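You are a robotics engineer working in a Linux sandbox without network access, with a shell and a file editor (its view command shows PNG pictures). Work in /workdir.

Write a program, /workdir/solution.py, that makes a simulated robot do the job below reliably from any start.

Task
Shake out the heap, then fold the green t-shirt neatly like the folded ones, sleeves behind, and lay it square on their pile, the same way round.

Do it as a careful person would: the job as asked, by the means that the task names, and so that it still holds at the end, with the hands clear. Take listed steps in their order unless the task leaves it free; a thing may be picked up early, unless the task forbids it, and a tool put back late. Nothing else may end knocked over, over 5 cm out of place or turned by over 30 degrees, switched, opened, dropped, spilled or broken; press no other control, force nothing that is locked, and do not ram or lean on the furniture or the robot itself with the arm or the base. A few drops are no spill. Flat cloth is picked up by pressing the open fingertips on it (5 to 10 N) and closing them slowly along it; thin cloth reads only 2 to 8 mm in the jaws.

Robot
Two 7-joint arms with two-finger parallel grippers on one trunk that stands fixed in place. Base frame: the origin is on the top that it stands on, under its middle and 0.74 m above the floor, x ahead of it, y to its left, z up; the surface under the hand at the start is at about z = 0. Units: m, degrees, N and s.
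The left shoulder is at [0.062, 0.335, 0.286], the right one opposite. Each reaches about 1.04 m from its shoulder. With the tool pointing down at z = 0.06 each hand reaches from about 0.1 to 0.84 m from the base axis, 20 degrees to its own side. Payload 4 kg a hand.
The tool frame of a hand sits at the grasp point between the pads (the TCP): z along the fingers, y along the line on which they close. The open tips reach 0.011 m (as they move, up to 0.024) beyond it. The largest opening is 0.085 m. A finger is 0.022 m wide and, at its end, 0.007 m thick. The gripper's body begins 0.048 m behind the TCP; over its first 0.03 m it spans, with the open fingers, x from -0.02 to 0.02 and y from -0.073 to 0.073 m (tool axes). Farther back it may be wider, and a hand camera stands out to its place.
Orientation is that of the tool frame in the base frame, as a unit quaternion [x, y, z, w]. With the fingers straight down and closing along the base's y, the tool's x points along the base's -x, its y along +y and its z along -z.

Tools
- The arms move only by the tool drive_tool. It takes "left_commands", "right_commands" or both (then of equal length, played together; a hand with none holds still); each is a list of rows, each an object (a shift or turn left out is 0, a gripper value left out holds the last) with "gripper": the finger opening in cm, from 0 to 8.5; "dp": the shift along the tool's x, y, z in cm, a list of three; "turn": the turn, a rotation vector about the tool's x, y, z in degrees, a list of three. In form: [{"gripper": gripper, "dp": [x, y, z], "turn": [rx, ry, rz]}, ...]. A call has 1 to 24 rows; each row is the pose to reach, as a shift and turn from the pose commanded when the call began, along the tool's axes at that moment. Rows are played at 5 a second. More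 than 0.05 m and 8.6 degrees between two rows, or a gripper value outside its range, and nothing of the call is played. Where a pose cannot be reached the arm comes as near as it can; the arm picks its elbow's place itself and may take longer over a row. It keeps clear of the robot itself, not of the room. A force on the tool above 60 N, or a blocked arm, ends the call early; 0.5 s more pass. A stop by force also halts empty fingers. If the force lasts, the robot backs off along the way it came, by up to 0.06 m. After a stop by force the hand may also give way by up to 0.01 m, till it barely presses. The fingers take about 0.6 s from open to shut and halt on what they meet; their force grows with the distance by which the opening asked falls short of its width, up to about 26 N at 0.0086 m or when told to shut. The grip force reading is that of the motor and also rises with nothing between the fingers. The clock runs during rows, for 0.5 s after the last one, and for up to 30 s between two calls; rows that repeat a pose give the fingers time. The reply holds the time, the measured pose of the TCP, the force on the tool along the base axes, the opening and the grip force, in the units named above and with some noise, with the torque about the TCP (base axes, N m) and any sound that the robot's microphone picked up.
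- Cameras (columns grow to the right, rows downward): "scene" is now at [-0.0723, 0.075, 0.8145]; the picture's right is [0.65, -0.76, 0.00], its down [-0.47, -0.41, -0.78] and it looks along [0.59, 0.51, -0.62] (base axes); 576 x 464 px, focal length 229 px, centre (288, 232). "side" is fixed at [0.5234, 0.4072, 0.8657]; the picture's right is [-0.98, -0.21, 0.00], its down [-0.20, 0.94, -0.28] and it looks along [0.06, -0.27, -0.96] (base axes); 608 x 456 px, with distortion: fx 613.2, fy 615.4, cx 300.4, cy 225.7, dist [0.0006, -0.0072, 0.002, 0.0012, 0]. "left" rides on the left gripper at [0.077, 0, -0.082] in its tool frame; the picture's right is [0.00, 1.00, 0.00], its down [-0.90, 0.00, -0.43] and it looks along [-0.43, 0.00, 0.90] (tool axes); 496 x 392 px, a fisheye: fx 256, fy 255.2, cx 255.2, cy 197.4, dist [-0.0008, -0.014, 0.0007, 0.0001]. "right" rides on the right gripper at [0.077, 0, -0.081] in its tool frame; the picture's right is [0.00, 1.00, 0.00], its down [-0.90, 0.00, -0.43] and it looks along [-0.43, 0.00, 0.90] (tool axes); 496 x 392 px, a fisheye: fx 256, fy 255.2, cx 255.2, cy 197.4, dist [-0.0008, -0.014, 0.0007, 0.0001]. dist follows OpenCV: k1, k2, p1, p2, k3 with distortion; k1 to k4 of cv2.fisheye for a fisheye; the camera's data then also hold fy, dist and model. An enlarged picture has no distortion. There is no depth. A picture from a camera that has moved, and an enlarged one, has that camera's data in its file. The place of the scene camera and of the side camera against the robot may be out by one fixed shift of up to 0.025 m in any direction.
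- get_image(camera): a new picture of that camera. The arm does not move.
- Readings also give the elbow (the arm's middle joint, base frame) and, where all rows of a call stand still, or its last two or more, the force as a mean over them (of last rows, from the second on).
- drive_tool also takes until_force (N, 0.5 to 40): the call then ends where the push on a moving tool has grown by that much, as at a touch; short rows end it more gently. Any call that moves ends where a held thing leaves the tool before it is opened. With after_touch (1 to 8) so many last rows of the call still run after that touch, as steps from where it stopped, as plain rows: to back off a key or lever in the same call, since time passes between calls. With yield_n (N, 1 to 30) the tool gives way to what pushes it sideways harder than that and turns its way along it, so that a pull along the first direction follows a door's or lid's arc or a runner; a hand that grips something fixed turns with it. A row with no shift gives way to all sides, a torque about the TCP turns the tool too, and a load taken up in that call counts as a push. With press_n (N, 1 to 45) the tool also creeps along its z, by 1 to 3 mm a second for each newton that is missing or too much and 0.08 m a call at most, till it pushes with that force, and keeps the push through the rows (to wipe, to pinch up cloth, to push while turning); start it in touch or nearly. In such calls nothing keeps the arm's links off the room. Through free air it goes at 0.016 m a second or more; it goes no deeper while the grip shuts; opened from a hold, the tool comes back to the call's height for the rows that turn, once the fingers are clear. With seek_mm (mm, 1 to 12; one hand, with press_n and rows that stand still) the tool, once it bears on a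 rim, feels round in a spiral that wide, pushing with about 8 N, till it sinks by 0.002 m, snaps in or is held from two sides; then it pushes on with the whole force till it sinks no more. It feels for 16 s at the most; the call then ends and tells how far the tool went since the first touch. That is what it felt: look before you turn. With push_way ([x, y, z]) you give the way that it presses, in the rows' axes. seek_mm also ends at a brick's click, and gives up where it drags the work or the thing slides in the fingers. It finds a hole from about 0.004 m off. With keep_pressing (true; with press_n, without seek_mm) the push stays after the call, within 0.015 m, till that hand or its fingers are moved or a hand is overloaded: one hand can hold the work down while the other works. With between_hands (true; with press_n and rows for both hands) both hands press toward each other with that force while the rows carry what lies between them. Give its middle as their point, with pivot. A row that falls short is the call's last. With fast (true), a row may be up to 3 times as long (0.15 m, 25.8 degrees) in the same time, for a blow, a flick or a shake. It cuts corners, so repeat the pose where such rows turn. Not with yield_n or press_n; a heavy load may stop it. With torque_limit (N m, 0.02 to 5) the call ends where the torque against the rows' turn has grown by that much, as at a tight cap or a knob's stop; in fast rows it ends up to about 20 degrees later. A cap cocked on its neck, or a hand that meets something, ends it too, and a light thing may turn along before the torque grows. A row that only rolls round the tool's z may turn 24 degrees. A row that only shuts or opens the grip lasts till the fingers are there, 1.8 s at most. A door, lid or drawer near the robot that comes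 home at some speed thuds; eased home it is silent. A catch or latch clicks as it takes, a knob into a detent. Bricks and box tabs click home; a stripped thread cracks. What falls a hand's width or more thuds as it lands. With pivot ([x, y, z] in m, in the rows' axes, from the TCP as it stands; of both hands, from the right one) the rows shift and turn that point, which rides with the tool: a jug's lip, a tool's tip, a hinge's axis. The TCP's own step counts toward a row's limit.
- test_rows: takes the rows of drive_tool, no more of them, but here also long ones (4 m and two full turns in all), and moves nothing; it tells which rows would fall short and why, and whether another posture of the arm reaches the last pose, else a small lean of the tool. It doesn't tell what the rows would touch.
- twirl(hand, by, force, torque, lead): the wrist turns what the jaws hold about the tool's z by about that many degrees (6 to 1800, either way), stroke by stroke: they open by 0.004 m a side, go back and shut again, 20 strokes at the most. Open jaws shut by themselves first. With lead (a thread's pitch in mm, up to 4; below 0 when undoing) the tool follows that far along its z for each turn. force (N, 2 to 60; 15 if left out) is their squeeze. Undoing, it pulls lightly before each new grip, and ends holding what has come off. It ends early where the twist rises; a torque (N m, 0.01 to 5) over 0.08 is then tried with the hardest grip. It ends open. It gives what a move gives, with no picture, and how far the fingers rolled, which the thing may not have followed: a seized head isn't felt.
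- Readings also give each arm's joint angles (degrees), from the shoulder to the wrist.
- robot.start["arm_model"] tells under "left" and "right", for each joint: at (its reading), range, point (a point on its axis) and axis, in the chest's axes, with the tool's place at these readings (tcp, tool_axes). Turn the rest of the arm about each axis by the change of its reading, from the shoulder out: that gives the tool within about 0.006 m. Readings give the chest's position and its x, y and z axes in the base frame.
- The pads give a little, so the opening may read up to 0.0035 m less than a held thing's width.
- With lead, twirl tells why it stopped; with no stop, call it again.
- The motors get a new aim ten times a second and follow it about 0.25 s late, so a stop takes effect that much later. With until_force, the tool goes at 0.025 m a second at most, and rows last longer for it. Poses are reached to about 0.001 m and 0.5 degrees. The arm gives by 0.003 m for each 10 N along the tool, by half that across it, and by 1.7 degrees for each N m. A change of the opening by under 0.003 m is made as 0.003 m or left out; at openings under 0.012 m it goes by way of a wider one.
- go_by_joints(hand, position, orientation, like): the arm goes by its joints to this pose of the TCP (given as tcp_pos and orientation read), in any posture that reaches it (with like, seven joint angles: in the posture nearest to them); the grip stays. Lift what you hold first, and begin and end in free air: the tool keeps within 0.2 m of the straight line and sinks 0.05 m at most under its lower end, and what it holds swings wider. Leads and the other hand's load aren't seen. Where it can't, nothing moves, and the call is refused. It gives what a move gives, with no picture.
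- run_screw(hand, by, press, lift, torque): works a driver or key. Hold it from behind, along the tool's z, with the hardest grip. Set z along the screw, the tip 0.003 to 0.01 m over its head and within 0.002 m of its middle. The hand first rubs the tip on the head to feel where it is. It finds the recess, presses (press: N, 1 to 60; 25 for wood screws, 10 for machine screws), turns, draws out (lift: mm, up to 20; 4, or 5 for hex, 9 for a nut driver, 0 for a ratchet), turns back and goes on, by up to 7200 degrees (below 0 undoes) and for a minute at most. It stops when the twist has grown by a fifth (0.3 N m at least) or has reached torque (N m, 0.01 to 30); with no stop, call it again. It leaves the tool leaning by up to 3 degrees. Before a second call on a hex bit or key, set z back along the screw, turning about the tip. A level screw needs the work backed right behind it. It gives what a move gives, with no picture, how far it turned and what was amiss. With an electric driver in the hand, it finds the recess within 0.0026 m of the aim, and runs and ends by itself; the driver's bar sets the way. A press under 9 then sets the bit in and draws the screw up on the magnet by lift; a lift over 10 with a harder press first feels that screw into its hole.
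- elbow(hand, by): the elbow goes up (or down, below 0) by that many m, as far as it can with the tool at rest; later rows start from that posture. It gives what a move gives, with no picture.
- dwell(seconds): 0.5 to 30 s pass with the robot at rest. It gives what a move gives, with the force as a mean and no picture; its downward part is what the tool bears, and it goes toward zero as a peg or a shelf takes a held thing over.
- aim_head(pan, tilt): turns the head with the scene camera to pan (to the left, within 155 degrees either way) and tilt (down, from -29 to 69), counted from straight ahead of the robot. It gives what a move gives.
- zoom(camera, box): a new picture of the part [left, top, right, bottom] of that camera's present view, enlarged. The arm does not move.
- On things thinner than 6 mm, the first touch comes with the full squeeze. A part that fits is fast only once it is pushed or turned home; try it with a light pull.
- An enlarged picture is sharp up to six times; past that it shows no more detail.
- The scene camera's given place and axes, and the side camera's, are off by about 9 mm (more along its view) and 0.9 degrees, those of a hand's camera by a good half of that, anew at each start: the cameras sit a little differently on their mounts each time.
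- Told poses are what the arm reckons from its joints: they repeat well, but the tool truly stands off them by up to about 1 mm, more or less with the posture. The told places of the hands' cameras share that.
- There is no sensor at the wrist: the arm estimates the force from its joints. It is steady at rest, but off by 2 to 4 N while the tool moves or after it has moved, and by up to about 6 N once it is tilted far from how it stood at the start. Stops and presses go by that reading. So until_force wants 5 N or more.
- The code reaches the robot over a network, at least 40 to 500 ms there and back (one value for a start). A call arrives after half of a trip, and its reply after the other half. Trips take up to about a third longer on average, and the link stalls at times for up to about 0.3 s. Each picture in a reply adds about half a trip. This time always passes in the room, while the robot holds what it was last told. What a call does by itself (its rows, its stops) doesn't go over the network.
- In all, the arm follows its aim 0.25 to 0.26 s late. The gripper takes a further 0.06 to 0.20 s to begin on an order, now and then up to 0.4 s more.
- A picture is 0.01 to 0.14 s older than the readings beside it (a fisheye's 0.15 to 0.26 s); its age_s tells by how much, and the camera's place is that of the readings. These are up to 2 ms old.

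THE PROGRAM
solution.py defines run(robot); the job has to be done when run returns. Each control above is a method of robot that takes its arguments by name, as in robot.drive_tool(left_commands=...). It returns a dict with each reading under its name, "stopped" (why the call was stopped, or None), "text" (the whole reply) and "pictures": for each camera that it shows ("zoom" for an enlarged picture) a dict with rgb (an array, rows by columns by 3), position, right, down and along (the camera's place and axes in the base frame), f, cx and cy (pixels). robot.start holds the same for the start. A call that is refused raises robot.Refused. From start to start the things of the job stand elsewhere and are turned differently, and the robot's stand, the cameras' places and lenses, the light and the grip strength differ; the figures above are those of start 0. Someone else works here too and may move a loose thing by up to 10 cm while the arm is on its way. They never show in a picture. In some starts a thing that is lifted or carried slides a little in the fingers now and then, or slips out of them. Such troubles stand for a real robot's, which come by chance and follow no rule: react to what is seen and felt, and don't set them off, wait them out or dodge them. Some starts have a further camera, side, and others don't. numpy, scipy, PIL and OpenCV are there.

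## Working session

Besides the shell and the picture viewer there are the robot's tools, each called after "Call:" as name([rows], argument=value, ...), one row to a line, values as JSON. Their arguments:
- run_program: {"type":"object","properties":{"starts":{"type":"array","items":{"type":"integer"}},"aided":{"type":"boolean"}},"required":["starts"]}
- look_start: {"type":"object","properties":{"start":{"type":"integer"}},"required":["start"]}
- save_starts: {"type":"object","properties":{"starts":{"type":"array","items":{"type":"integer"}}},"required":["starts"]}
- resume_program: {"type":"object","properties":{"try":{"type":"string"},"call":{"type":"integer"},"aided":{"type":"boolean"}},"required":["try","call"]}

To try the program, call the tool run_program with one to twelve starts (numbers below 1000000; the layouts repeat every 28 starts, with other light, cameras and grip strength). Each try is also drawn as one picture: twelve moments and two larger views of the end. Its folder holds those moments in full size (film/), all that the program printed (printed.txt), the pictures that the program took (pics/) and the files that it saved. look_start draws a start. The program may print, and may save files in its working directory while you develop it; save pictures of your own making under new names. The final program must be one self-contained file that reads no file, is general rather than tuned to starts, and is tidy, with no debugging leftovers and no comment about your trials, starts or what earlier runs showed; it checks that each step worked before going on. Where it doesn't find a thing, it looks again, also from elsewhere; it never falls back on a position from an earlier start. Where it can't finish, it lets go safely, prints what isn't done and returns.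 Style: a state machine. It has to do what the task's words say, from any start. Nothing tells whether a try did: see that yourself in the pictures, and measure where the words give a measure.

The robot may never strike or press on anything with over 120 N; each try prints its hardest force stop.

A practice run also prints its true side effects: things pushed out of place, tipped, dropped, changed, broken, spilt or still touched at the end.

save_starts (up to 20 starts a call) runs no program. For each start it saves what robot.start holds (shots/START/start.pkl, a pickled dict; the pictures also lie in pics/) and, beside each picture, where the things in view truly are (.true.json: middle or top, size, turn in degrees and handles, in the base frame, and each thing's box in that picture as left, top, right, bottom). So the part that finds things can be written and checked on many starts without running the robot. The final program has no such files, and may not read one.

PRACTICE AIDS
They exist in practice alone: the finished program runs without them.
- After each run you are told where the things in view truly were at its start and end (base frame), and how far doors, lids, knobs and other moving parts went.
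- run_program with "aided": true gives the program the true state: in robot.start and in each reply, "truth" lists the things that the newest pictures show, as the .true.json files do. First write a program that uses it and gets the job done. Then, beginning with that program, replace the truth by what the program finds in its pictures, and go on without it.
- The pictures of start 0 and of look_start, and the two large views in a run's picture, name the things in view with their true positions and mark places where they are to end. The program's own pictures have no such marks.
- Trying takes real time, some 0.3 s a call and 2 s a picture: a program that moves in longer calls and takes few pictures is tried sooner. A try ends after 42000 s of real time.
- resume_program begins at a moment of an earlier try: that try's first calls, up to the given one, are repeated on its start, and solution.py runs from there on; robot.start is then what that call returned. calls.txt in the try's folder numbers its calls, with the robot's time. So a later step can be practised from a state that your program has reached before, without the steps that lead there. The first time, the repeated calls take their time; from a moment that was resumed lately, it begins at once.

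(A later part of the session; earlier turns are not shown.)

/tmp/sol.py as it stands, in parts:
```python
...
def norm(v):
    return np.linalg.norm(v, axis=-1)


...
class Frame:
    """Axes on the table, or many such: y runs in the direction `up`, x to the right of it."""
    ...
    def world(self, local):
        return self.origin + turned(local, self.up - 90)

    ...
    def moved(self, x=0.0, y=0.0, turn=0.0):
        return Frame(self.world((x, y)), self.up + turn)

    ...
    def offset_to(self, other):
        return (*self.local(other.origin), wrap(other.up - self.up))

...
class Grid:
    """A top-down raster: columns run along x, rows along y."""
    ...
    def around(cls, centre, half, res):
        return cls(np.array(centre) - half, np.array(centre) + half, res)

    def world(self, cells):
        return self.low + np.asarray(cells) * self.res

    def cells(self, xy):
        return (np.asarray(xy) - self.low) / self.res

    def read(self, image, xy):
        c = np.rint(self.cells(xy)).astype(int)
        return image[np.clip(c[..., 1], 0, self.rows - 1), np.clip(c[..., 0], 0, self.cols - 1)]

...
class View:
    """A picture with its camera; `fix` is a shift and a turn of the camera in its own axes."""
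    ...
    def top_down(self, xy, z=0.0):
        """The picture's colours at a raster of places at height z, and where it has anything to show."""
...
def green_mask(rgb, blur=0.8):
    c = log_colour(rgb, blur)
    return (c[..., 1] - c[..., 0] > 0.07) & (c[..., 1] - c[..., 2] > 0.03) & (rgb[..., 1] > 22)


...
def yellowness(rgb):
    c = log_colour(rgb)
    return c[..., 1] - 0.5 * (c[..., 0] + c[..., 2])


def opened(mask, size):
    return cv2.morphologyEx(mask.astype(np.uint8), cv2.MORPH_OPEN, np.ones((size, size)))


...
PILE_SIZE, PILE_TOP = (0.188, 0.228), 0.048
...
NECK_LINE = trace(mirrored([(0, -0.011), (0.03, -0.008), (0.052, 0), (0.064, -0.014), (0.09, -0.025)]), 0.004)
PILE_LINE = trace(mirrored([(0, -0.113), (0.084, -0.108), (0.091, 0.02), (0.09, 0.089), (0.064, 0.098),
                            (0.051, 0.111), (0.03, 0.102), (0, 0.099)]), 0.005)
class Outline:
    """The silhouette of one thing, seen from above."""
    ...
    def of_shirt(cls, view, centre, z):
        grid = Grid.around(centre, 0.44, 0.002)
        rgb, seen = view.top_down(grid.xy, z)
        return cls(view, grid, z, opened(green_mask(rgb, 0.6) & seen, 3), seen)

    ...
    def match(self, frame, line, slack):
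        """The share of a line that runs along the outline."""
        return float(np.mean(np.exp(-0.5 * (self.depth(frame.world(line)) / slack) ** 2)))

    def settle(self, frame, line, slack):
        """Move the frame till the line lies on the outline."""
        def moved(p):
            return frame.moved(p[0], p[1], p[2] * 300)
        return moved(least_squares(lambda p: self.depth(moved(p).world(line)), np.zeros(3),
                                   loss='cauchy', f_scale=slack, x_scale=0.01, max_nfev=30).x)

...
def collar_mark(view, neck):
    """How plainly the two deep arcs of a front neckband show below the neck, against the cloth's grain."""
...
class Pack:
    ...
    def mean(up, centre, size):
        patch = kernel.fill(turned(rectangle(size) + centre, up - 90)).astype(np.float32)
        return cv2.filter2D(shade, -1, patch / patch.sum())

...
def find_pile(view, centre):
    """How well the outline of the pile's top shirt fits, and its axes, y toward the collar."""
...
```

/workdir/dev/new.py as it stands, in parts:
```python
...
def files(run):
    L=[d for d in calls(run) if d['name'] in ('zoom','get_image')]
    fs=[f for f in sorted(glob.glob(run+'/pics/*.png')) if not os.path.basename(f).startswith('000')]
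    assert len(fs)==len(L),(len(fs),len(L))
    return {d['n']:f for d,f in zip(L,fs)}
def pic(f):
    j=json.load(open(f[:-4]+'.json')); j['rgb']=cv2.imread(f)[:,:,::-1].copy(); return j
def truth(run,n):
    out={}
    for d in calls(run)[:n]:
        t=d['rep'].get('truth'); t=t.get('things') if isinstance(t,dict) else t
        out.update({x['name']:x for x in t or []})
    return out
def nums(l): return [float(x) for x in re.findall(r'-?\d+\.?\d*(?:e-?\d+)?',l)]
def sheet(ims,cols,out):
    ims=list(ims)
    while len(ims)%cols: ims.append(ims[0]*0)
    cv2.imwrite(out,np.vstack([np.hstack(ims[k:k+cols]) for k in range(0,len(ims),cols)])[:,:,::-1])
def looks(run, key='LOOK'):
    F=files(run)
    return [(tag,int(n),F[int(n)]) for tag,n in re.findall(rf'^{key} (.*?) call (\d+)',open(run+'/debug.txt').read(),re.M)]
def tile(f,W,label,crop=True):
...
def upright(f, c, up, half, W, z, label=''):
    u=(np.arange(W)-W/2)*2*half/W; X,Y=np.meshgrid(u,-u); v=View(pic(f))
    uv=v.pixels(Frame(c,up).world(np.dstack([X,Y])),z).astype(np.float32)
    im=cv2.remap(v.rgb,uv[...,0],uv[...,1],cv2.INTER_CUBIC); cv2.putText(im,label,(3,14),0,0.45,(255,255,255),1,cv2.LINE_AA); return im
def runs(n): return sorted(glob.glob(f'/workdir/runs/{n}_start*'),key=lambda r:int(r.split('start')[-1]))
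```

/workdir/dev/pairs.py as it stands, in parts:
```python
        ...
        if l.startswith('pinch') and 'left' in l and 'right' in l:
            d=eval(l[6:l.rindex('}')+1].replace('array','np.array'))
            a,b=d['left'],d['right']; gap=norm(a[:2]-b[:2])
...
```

View /workdir/view/a.jpg

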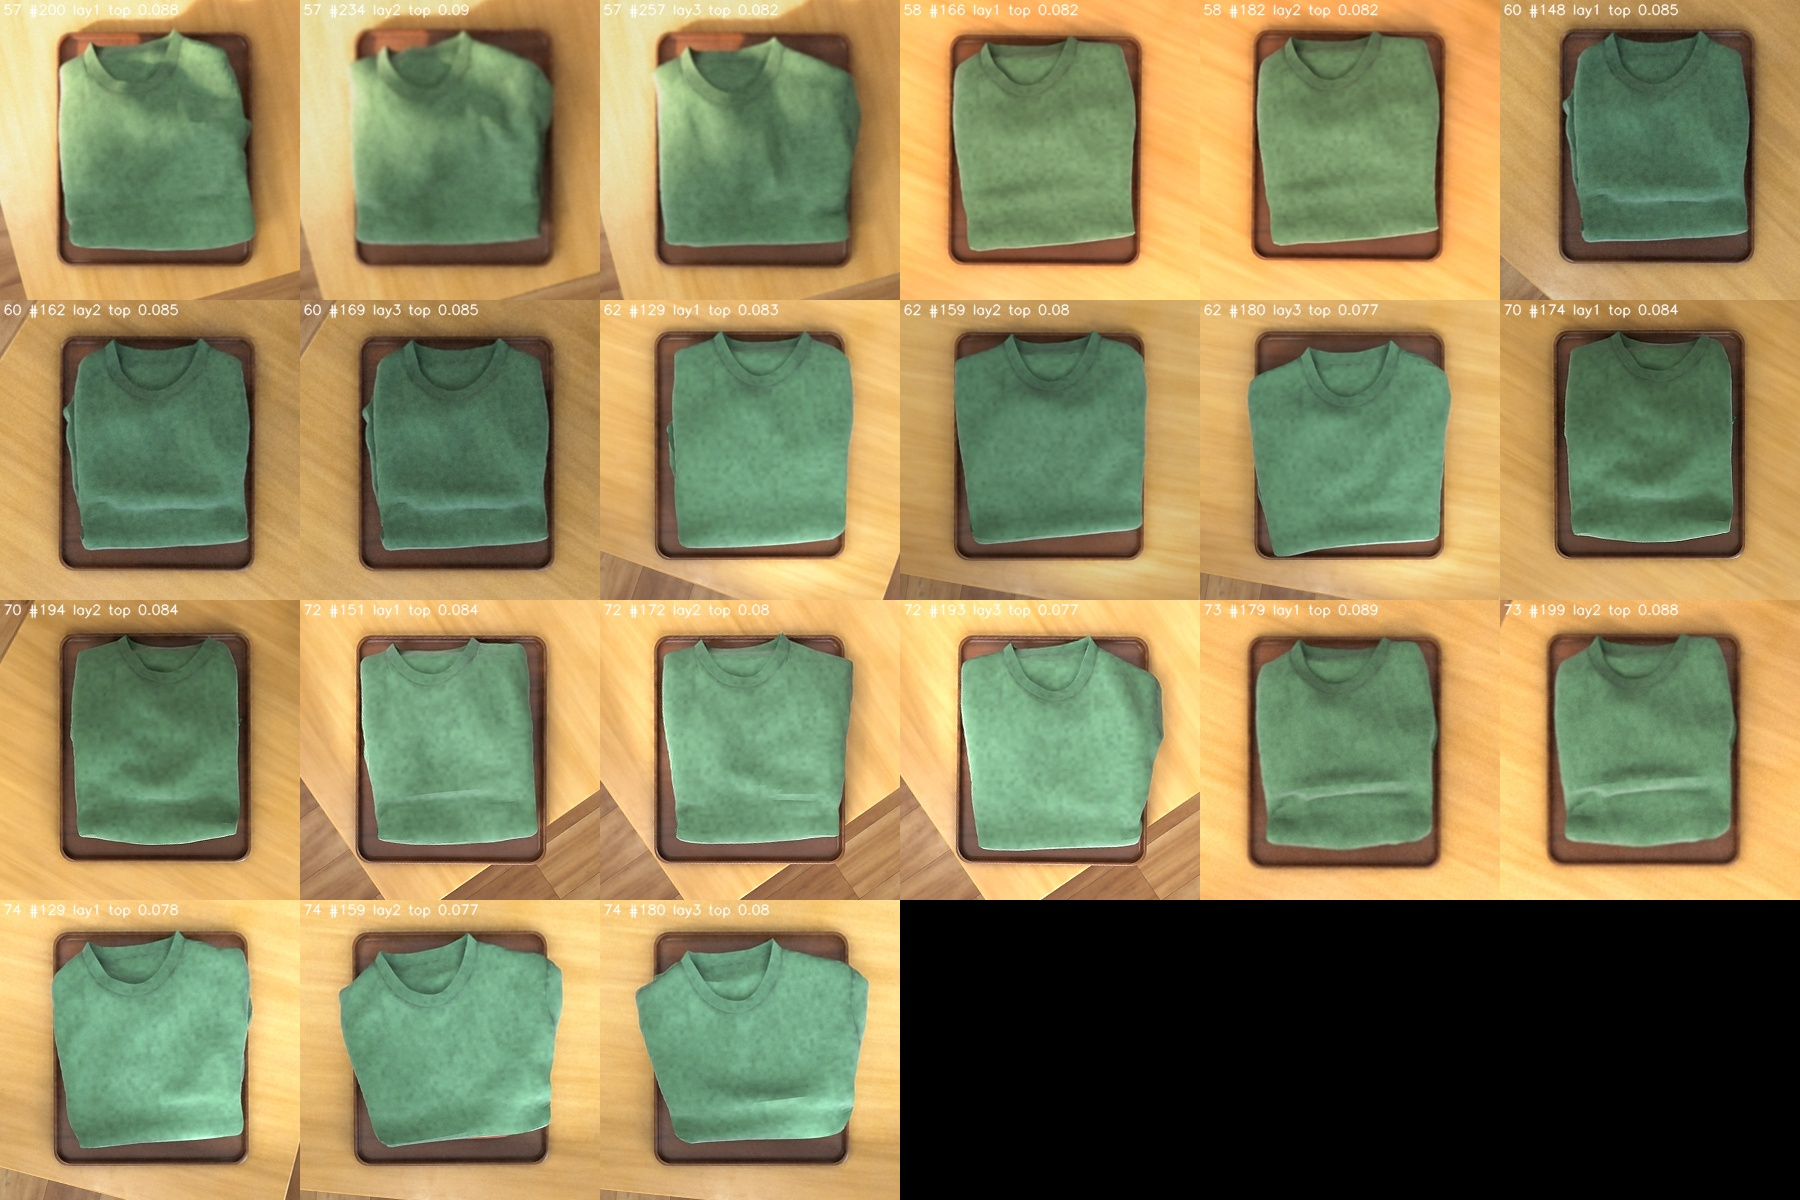

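```bash
cd /workdir && cat > dev/folds.py <<'E'
from new import *
for run in sum([runs(n) for n in sys.argv[1:]],[]):
    T=open(run+'/debug.txt').read(); out=[]
    for m in re.finditer(r'^FOLD side (-?1) half (\S+) (\{.*?\})\n(.*?)^STRIP shift (\[.*?\]) neck (\S+) edges (\[\[.*?\]\])',T,re.M|re.S):
        side=int(m[1]); e=np.array(nums(m[7])).reshape(2,12); b=eval(m[3].replace('array','np.array'))
        ok='FAILED' not in m[4]
        f=lambda r:' '.join(f'{abs(x)*1000:3.0f}' for x in r[[0,4,8,11]])
        out.append(f"{run[-5:]} s{side:+d} half {float(m[2]):.3f} bites {' '.join(f'{h[0]}({abs(v[0]):.3f},{v[1]:.3f})' for h,v in sorted(b.items(),key=lambda i:i[1][1]))} shift {nums(m[5])[0]*1000:3.0f} this [{f(e[(side+1)//2])}] other [{f(e[1-(side+1)//2])}] {'' if ok else 'FAILED'}")
    print('\n'.join(out))
E
python3 dev/folds.py 013; cat > /tmp/s.py <<'E'
import sys; sys.path.insert(0,'/workdir/dev')
from new import *
ims=[]
for r in runs('013'):
    s=r.split('start')[-1]
    if s not in ('57','74','72','58','70','60'): continue
    L=looks(r); k=[i for i,l in enumerate(L) if l[0]=='inspect_strip'][0]; p=[l for l in L if l[0]=='inspect_pack'][0]
    for tag,n,f in (L[k-1],L[k],L[k+1],p): ims.append(tile(f,240,f'{s} {n}'))
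sheet(ims,8,'/workdir/view/a.jpg')
E
python3 /tmp/s.py
```

```text
art56 s+1 half 0.090 bites r(0.129,0.024) l(0.194,0.325) shift  -3 this [ 79  90  92  95] other [158 160 217 172] 
art56 s-1 half 0.092 bites r(0.133,0.016) l(0.205,0.323) shift   4 this [100  94  91  87] other [ 82  91  93  95] 
art57 s+1 half 0.090 bites r(0.133,0.017) l(0.174,0.347) shift   7 this [ 88  93  95  92] other [157 157 220 181] 
art57 s-1 half 0.090 bites r(0.126,0.018) l(0.207,0.324) shift -10 this [ 86 100 107 112] other [ 98 101 100  95] 
art58 s+1 half 0.090 bites r(0.130,0.016) l(0.197,0.328) shift  -1 this [ 90  95  93  96] other [159 157 211 162] 
art58 s-1 half 0.090 bites r(0.134,0.019) l(0.195,0.345) shift  -3 this [ 89  93  95  98] other [ 96  99  97  98] 
art60 s+1 half 0.090 bites r(0.132,0.015) l(0.161,0.367) shift   0 this [ 91  91  86  86] other [159 158 227 170] 
art60 s-1 half 0.093 bites r(0.133,0.018) l(0.218,0.331) shift   5 this [104 100  93  95] other [ 88  90  86  87] 
art62 s-1 half 0.090 bites l(0.128,0.018) r(0.203,0.328) shift -11 this [ 87  85  85  86] other [159 158 174 177] 
art62 s+1 half 0.095 bites l(0.135,0.019) r(0.161,0.358) shift  -2 this [101 105 102 102] other [ 91  89  87  86] 
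art63 s-1 half 0.090 bites l(0.130,0.018) r(0.161,0.358) shift   0 this [ 92  97  96  93] other [159 159 223 177] 
art63 s+1 half 0.089 bites l(0.137,0.017) r(0.214,0.331) shift -13 this [100  98  93  89] other [ 85  91  91  91] 
art66 s-1 half 0.090 bites l(0.129,0.019) r(0.193,0.344) shift  -5 this [ 90  93  93  88] other [161 157 204 164] 
art66 s+1 half 0.091 bites l(0.140,0.018) r(0.160,0.357) shift -20 this [108 108 102 101] other [ 75  85  89  87] 
art70 s+1 half 0.090 bites r(0.131,0.015) l(0.158,0.363) shift   2 this [ 84  94  97 100] other [159 157 213 179] 
art70 s-1 half 0.089 bites r(0.133,0.018) l(0.181,0.337) shift  -5 this [ 87  88  85  81] other [ 90  98  99 101] 
art72 s-1 half 0.090 bites l(0.131,0.011) r(0.149,0.356) shift  -5 this [ 91  95  98  96] other [160 159 220 174] 
art72 s+1 half 0.088 bites l(0.140,0.012) r(0.211,0.319) shift   1 this [ 88  90  88  88] other [ 94  95  98  97] 
art73 s+1 half 0.090 bites r(0.131,0.014) l(0.156,0.358) shift   1 this [ 83  93  94 100] other [157 158 215 178] 
art73 s-1 half 0.090 bites r(0.133,0.018) l(0.210,0.335) shift   2 this [ 85  88  88  89] other [ 85 100  99 101] 
art74 s-1 half 0.090 bites l(0.130,0.022) r(0.201,0.346) shift   3 this [102 101 103 102] other [159 159 189 175] 
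art74 s+1 half 0.085 bites l(0.137,0.016) r(0.178,0.356) shift -16 this [102 106 102 103] other [ 88  92  95  95] 
art78 s+1 half 0.090 bites r(0.127,0.017) l(0.163,0.355) shift   1 this [ 86  92  95  97] other [159 158 215 171] 
art78 s-1 half 0.091 bites r(0.134,0.016) l(0.205,0.336) shift  15 this [109 109 108  55] other [ 77  87  88  89] 
```

View /workdir/view/a.jpg

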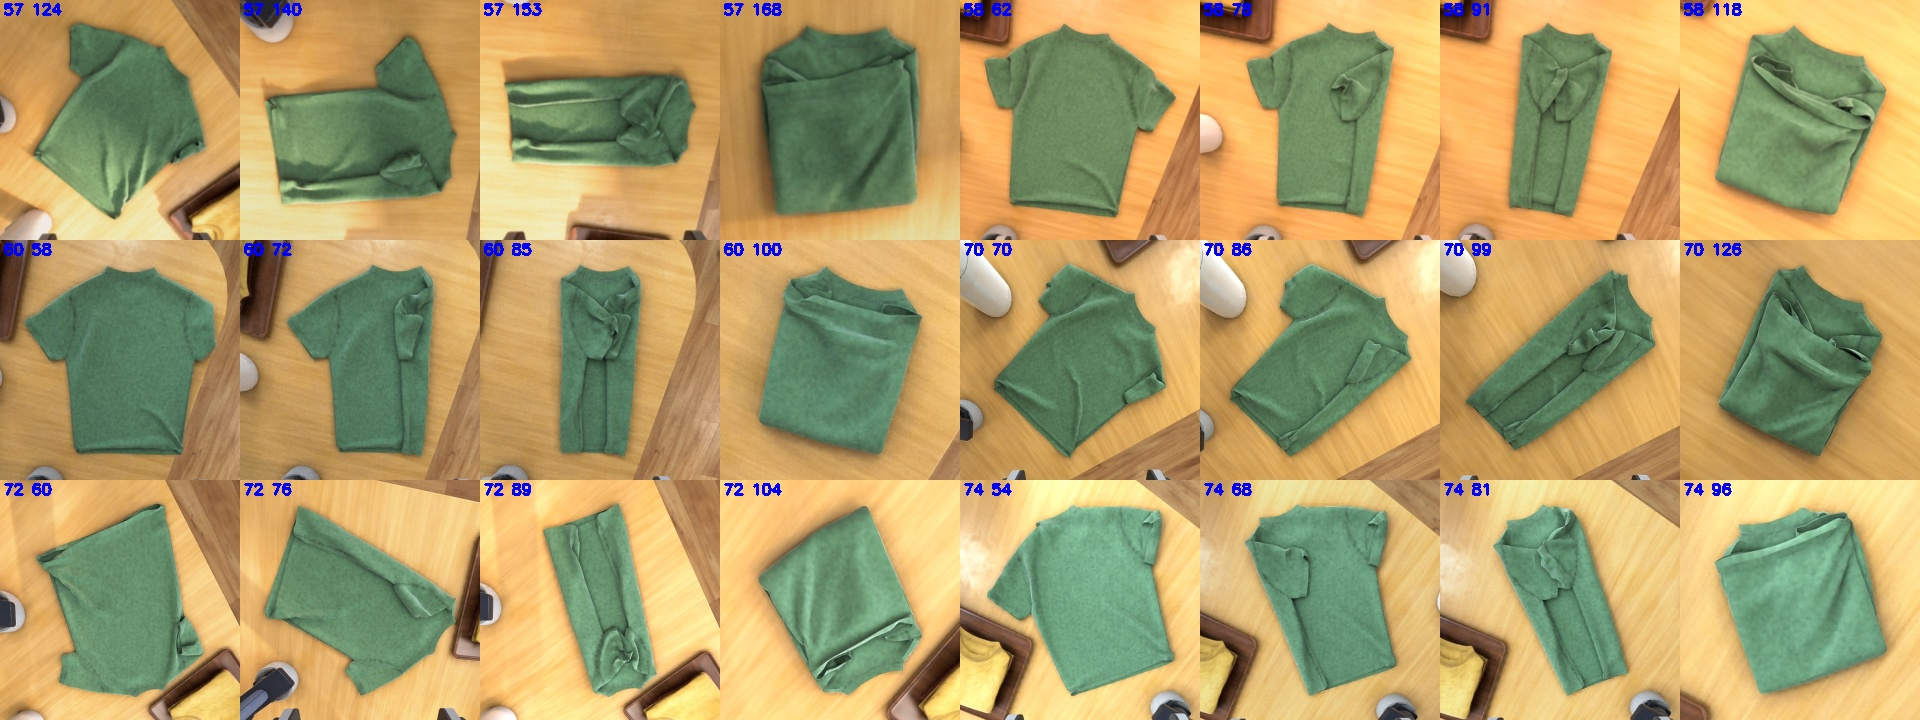

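```bash
cd /workdir && grep -h "^PILE" runs/01[23]_start*/debug.txt | awk '{printf "%s ", $2}' | cut -c1-900; echo; for r in runs/01[23]_start*; do echo -n "$(basename $r | cut -c10-):$(grep -m1 '^PILE' $r/debug.txt | cut -d' ' -f2) "; done; echo; cat > /tmp/s.py <<'E'
import sys; sys.path.insert(0,'/workdir/dev')
from new import *
r='/workdir/runs/013_start56'; F=files(r); view=View(pic(F[9])); centre=np.array([0.399,0.539])
grid, z = Grid.around(centre, 0.2, 0.002), PILE_TOP - 0.008
rgb, seen = view.top_down(grid.xy, z)
tint = np.where(green_mask(rgb), 0, yellowness(rgb)); middle = np.median(tint[norm(grid.xy - centre) < 0.05]); print(middle)
ims=[rgb,np.dstack([np.clip(tint/middle*200,0,255).astype(np.uint8)]*3)]
fit,fr=find_pile(view,centre)
for p in grid.cells(fr.world(PILE_LINE)): cv2.circle(ims[0],tuple(int(x) for x in p),0,(0,0,255),-1)
for share in (0.8,0.65,0.5,0.35): ims.append(np.dstack([opened((tint > share * middle) & seen, 3)*255]*3))
sheet([cv2.resize(i,None,fx=2,fy=2) for i in ims],3,'/workdir/view/a.jpg')
print(truth(r,9)['folded yellow t-shirt'],truth(r,9)['laundry tray'],fr.origin,fr.up)
E
python3 /tmp/s.py
```

```text
0.956 0.963 0.939 0.93 0.927 0.958 0.944 0.949 0.935 0.945 0.936 0.96 0.967 0.955 0.952 0.961 0.959 0.9 0.958 0.967 0.959 0.851 0.922 0.964 0.969 0.964 0.956 0.964 0.956 0.612 0.613 0.678 0.667 0.612 0.696 0.699 0.706 0.954 0.958 0.965 0.968 0.968 0.968 0.966 0.965 0.965 0.966 0.0 0.0 0.0 0.0 0.953 0.951 0.955 0.942 0.933 0.938 0.938 0.934 0.951 0.0 0.0 0.0 0.0 0.964 0.963 0.962 0.96 0.958 0.959 0.0 0.0 0.0 0.0 0.0 0.883 0.868 0.866 0.869 0.0 0.0 0.0 0.0 0.0 0.956 0.944 0.962 0.962 0.96 0.959 0.959 0.962 0.963 0.958 0.958 0.927 0.928 0.93 0.93 0.93 0.926 0.929 0.942 0.0 0.0 0.0 0.0 0.875 0.906 0.901 0.915 0.907 0.916 0.901 0.909 0.914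 0.0 0.0 0.0 0.0 0.962 0.961 0.965 0.963 0.965 0.964 0.967 0.963 0.966 0.962 0.0 0.0 0.0 0.0 0.966 0.96 0.964 0.966 0.0 0.0 0.0 0.0 0.0 0.89 0.875 0.954 0.95 0.948 0.951 0.948 0.921 0.916 0.908 0.92 0.916 0.926 

28:0.956 29:0.939 30:0.958 32:0.935 34:0.96 35:0.952 39:0.9 40:0.958 42:0.851 45:0.922 50:0.964 52:0.956 56:0.612 57:0.954 58:0.953 60:0.964 62:0.883 63:0.956 66:0.962 70:0.927 72:0.875 73:0.962 74:0.966 78:0.89 
0.23756933
{'name': 'folded yellow t-shirt', 'centre': [0.403, 0.537, 0.037], 'size': [0.189, 0.229, 0.021], 'yaw': -129.0, 'tilt': 0, 'foot_top_z': [0.027, 0.048]} {'name': 'laundry tray', 'centre': [0.402, 0.541, 0.007], 'size': [0.25, 0.3, 0.014], 'yaw': -130.0, 'tilt': 0, 'foot_top_z': [0.0, 0.014]} [0.39738504 0.53870169] -38.272405730140434
```

View /workdir/view/a.jpg

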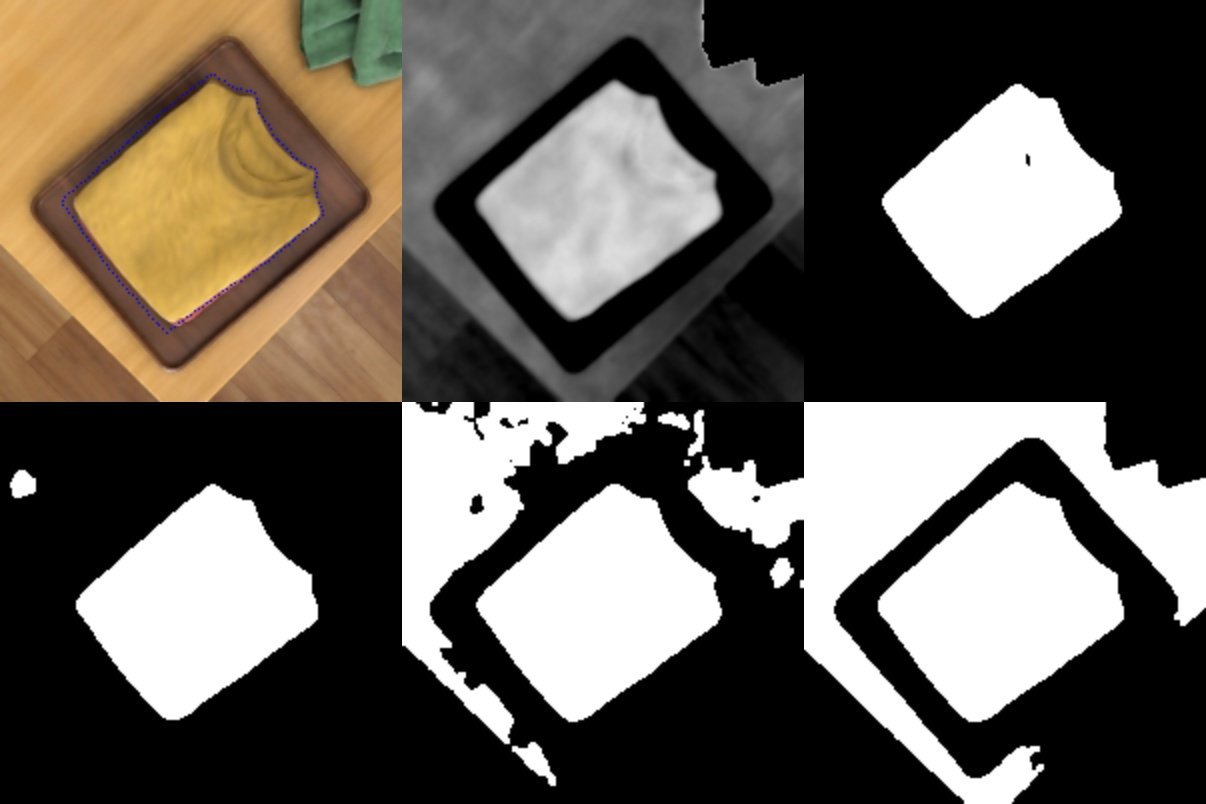

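```bash
cd /workdir && cat > /tmp/s.py <<'E'
import sys; sys.path.insert(0,'/workdir/dev')
from new import *
M=[];O=[]
for r in runs('012')+runs('013'):
    plan=None
    for l in open(r+'/debug.txt'):
        if l.startswith('PLAN final'): v=nums(l); plan=Frame(v[1:3],v[3])
        if l.startswith('SHIRT'):
            v=nums(l)
            if v[0]>0.72 and abs(v[1]-0.322)<0.035 and v[3]>0.385 and v[2]>0.7:
                M.append((v[5],r[-2:]))
                if plan: O.append(plan.offset_to(Frame(v[6:8],v[8])))
            plan=None
print(' '.join(f'{m:.2f}({s})' for m,s in sorted(M)))
O=np.array(O); print(O.mean(0),O.std(0),O.min(0),O.max(0))
E
python3 /tmp/s.py; cat dev/dry3.py
```

```text
0.71(66) 0.71(73) 0.72(72) 0.74(70) 0.80(56) 0.85(58) 0.85(78) 0.87(57) 0.99(60) 1.02(62) 1.04(74) 1.08(63) 1.13(66) 1.64(66) 1.82(66) 2.09(66) 2.12(56) 2.41(56)
[-0.00307406 -0.02481919  0.085     ] [0.00454005 0.00502121 1.44641838] [-0.01261358 -0.03646494 -2.512     ] [ 0.00499038 -0.01859832  2.531     ]
"""Kinematic dry run of a built program on a layout, with drawn pictures."""
import sys; sys.path.insert(0,'/workdir/dev')
import os, time, pickle, glob, json, traceback, importlib.util, numpy as np, cv2
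from fake import Fake
spec = importlib.util.spec_from_file_location('S', '/tmp/sol.py'); S = importlib.util.module_from_spec(spec); spec.loader.exec_module(S)
globals().update({k: v for k, v in vars(S).items() if not k.startswith('__')})
LAY = pickle.load(open('/workdir/dev/layouts.pkl', 'rb'))
class Fake3(Fake):
    def __init__(s, i):
        super().__init__(i % 28); s.i = i; L = LAY[i % 28]; s.st['stopped'] = None
        th = {t['name']: t for t in s.st['truth']}; c, up = L['tray'][1], L['tray'][2]
        if 'folded yellow t-shirt' in th: up = th['folded yellow t-shirt']['yaw'] + 90; c = th['folded yellow t-shirt']['centre'][:2]
        elif abs(wrap(up + 90)) > 90: up += 180
        s.pile = s.home = Frame(c, up); s.table = L['table']; s.trays = []
        g = th.get('green t-shirt', {'own_corners': [[*L['green'], 0]] * 2 + [[*(L['green'] + d), 0] for d in ([0.1, 0], [-0.1, 0])]})
        A, B = np.array(g['own_corners'])[2:, :2]; d = np.linalg.norm(A - B)
        s.cloth = Frame(A, angle_of(B - A)).world(mirrored([(0, -0.02), (0.08, d / 2), (0, d + 0.02)]))
        s.mount = {}
        for h in ('left', 'right'):
            v = View(s.start['pictures'][h]); T = Rot.from_quat(s.start[h + '_orientation']).as_matrix()
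            s.mount[h] = (T.T @ (v.at - s.start[h + '_tcp_pos']), T.T @ v.axes, v.pic)
        s.err = np.array([0.003, -0.004, 0.004, 0.005, -0.006, 0.004]); s.trace = []; s.face_up = True; s.open = False
        S.peek = lambda *a: None
        S.collar_mark = lambda view, neck: 2.2 if s.face_up else 0.9
    def expect(s, poly, up, flip, open):
        s.cloth = poly; s.trace.append(poly)
        if up is not None: s.face_up = not up
        if flip: s.face_up = not s.face_up
    def move_tray(s, goal):
        if np.linalg.norm(s.cloth.mean(0) - s.pile.origin) < 0.08: s.cloth = goal.world(s.pile.local(s.cloth))
        s.pile = Frame(goal.origin, goal.up); s.trays.append(s.pile)
    def go_by_joints(s, hand, position, orientation, like):
        json.dumps([position, orientation, like]); s.st['clock'] = round(s.st['clock'] + 4, 1)
        if abs(like[6]) > 170: print('!!! J7', hand, like)
        w = np.array(position) - 0.309 * Rot.from_quat(orientation).apply([0, 0, 1]) - [0.06, 0.33 if hand == 'left' else -0.33, 0.286]
        if not 0.245 < np.linalg.norm(w) < 0.733: print('!!! REACH joints', hand, position)
        return super().go_by_joints(hand, position, orientation, like)
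    def cam(s, camera):
        if camera == 'scene': return View(s.start['pictures']['scene'])
        o, ax, pic = s.mount[camera]; T = Rot.from_quat(s.st[camera + '_orientation']).as_matrix(); r, d, a = (T @ ax).T
        return View({**pic, 'position': s.st[camera + '_tcp_pos'] + T @ o, 'right': r, 'down': d, 'along': a})
    def paint(s, pic, shape):
        pic = {**pic, 'rgb': np.zeros((*shape, 3), np.uint8) + np.uint8([140, 95, 60])}; true = View(pic, s.err)
        uv = np.stack(np.meshgrid(np.arange(shape[1]), np.arange(shape[0])), -1); on = np.linalg.norm(s.cloth.mean(0) - s.pile.origin) < 0.08
        G = Grid((-0.4, -1.1), (1.2, 1.1), 0.001); d = true.rays(uv) @ true.axes.T
        for poly, h, col in ((s.table, 0, (220, 170, 90)), (s.pile.world(rectangle(TRAY_SIZE)), 0.012, (90, 55, 40)), (s.pile.world(PILE_LINE), 0.04, (215, 170, 55)), (s.cloth, 0.004 + 0.056 * on, (80, 135, 90))) if 1 else ():
            xy = true.at[:2] + d[..., :2] * (h - true.at[2]) / np.minimum(d[..., 2:], -1e-6)
            m = np.zeros((2201, 1601), np.uint8); cv2.fillPoly(m, [np.rint((poly - [-0.4, -1.1]) * 16000).astype(np.int32)], 1, shift=4)
            c = np.clip(np.rint((xy - [-0.4, -1.1]) * 1000), 0, [1600, 2200]).astype(int); pic['rgb'][m[c[..., 1], c[..., 0]] > 0] = col
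        return pic
    def get_image(s, camera):
        v = s.cam(camera); return {'text': '', 'pictures': {camera: s.paint(v.pic, v.rgb.shape[:2])}}
    def zoom(s, camera, box):
        v = s.cam(camera); l, t, rr, b = box; assert rr > l + 5 and b > t + 5, box
        rays = v.rays(np.array([[(l + rr) / 2, (t + b) / 2], [l, (t + b) / 2], [rr, (t + b) / 2]])) @ v.axes.T
        a = rays[0]; r = np.cross(v.axes[:, 1], a); r /= np.linalg.norm(r); d = np.cross(a, r)
        return {'text': '', 'pictures': {'zoom': s.paint({'position': v.at, 'right': r, 'down': d, 'along': a, 'f': 248 / np.tan(np.arccos(rays[1] @ rays[2]) / 2), 'cx': 248, 'cy': 248}, (496, 496))}}
def draw(f):
    im = np.full((270, 270, 3), 255, np.uint8)
    px = lambda p: np.rint(np.stack([135 - (np.atleast_2d(p)[:, 1] - 0.1) * 190, 230 - np.atleast_2d(p)[:, 0] * 190], -1)).astype(np.int32)
    cv2.fillPoly(im, [px(f.table)], (150, 210, 240)); cv2.fillPoly(im, [px(f.home.world(rectangle(TRAY_SIZE)))], (40, 60, 110))
    for q in ((0, 0), (0.06, 0.33), (0.06, -0.33)): cv2.circle(im, tuple(map(int, px(q)[0])), 9, (0, 0, 0), -1)
    for k, p in enumerate(f.trace): cv2.polylines(im, [px(p)], True, [(255, 0, 0), (0, 150, 0), (0, 0, 255), (200, 0, 200)][k % 4])
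    for t in f.trays[:1]: cv2.polylines(im, [px(t.world(rectangle(TRAY_SIZE)))], True, (0, 0, 0), 2)
    cv2.putText(im, str(f.i), (5, 25), 0, 0.7, (0, 0, 0), 2); return im
if __name__ == '__main__':
    for i in map(int, sys.argv[2:]):
        os.makedirs(f'/tmp/dry/{i}', exist_ok=True); os.chdir(f'/tmp/dry/{i}'); os.system('rm -f debug.txt log.jsonl')
        f = Fake3(i); t = time.time(); print('== start', i, flush=True)
        try: S.run(f)
        except Exception: traceback.print_exc()
        print('cpu %.1f' % (time.time() - t), ('!!! REACH', len(f.bad), max(f.bad, key=lambda b: abs(b[2] - 0.489))) if f.bad else '', flush=True); os.system(f"grep -E '{sys.argv[1]}' debug.txt | cut -c1-150"); cv2.imwrite('plan.png', draw(f))
```

```bash
cd /workdir && cat > dev/necks.py <<'E'
from new import *
import pickle
out=[]
for r in sum([runs(n) for n in sys.argv[1:]],[]):
    if not os.path.exists(r+'/debug.txt'): continue
    try: F=files(r)
    except Exception as e: print(r,e); continue
    n=None
    for l in open(r+'/debug.txt'):
        if l.startswith('LOOK inspect call'): n=int(l.split()[3])
        if l.startswith('SHIRT') and n:
            v=nums(l)
            if v[0]>0.72 and abs(v[1]-0.322)<0.035 and v[3]>0.385 and v[2]>0.7:
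                view=View(pic(F[n])); ax=Frame(v[6:8],v[8]); o=Outline.of_shirt(view,ax.world((0,0.2)),0.004)
                neck=max([o.settle(ax.moved(x,v[3]),NECK_LINE,0.003) for x in (-0.02,0,0.02)],key=lambda f:o.match(f,NECK_LINE,0.003))
                out.append((collar_mark(view,neck),r[-2:],n,F[n],neck.origin,neck.up))
out.sort(key=lambda o:o[0]); pickle.dump(out,open('/tmp/necks.pkl','wb')); ims=[]
for m,s,n,f,o,up in out:
    im=upright(f,Frame(o,up).world((0,-0.04)),up,0.09,270,0.003).astype(np.float32); g=im.sum(2); mid=np.median(g[150:])
    im=np.dstack([np.clip(128+(g/mid-1)*600,0,255)]*3).astype(np.uint8); cv2.putText(im,f'{s} #{n} {m:.2f}',(3,264),0,0.5,(255,255,0),1); ims.append(im)
sheet(ims,6,'/workdir/view/a.jpg')
E
python3 dev/necks.py 013
```

```text
(no output)
```

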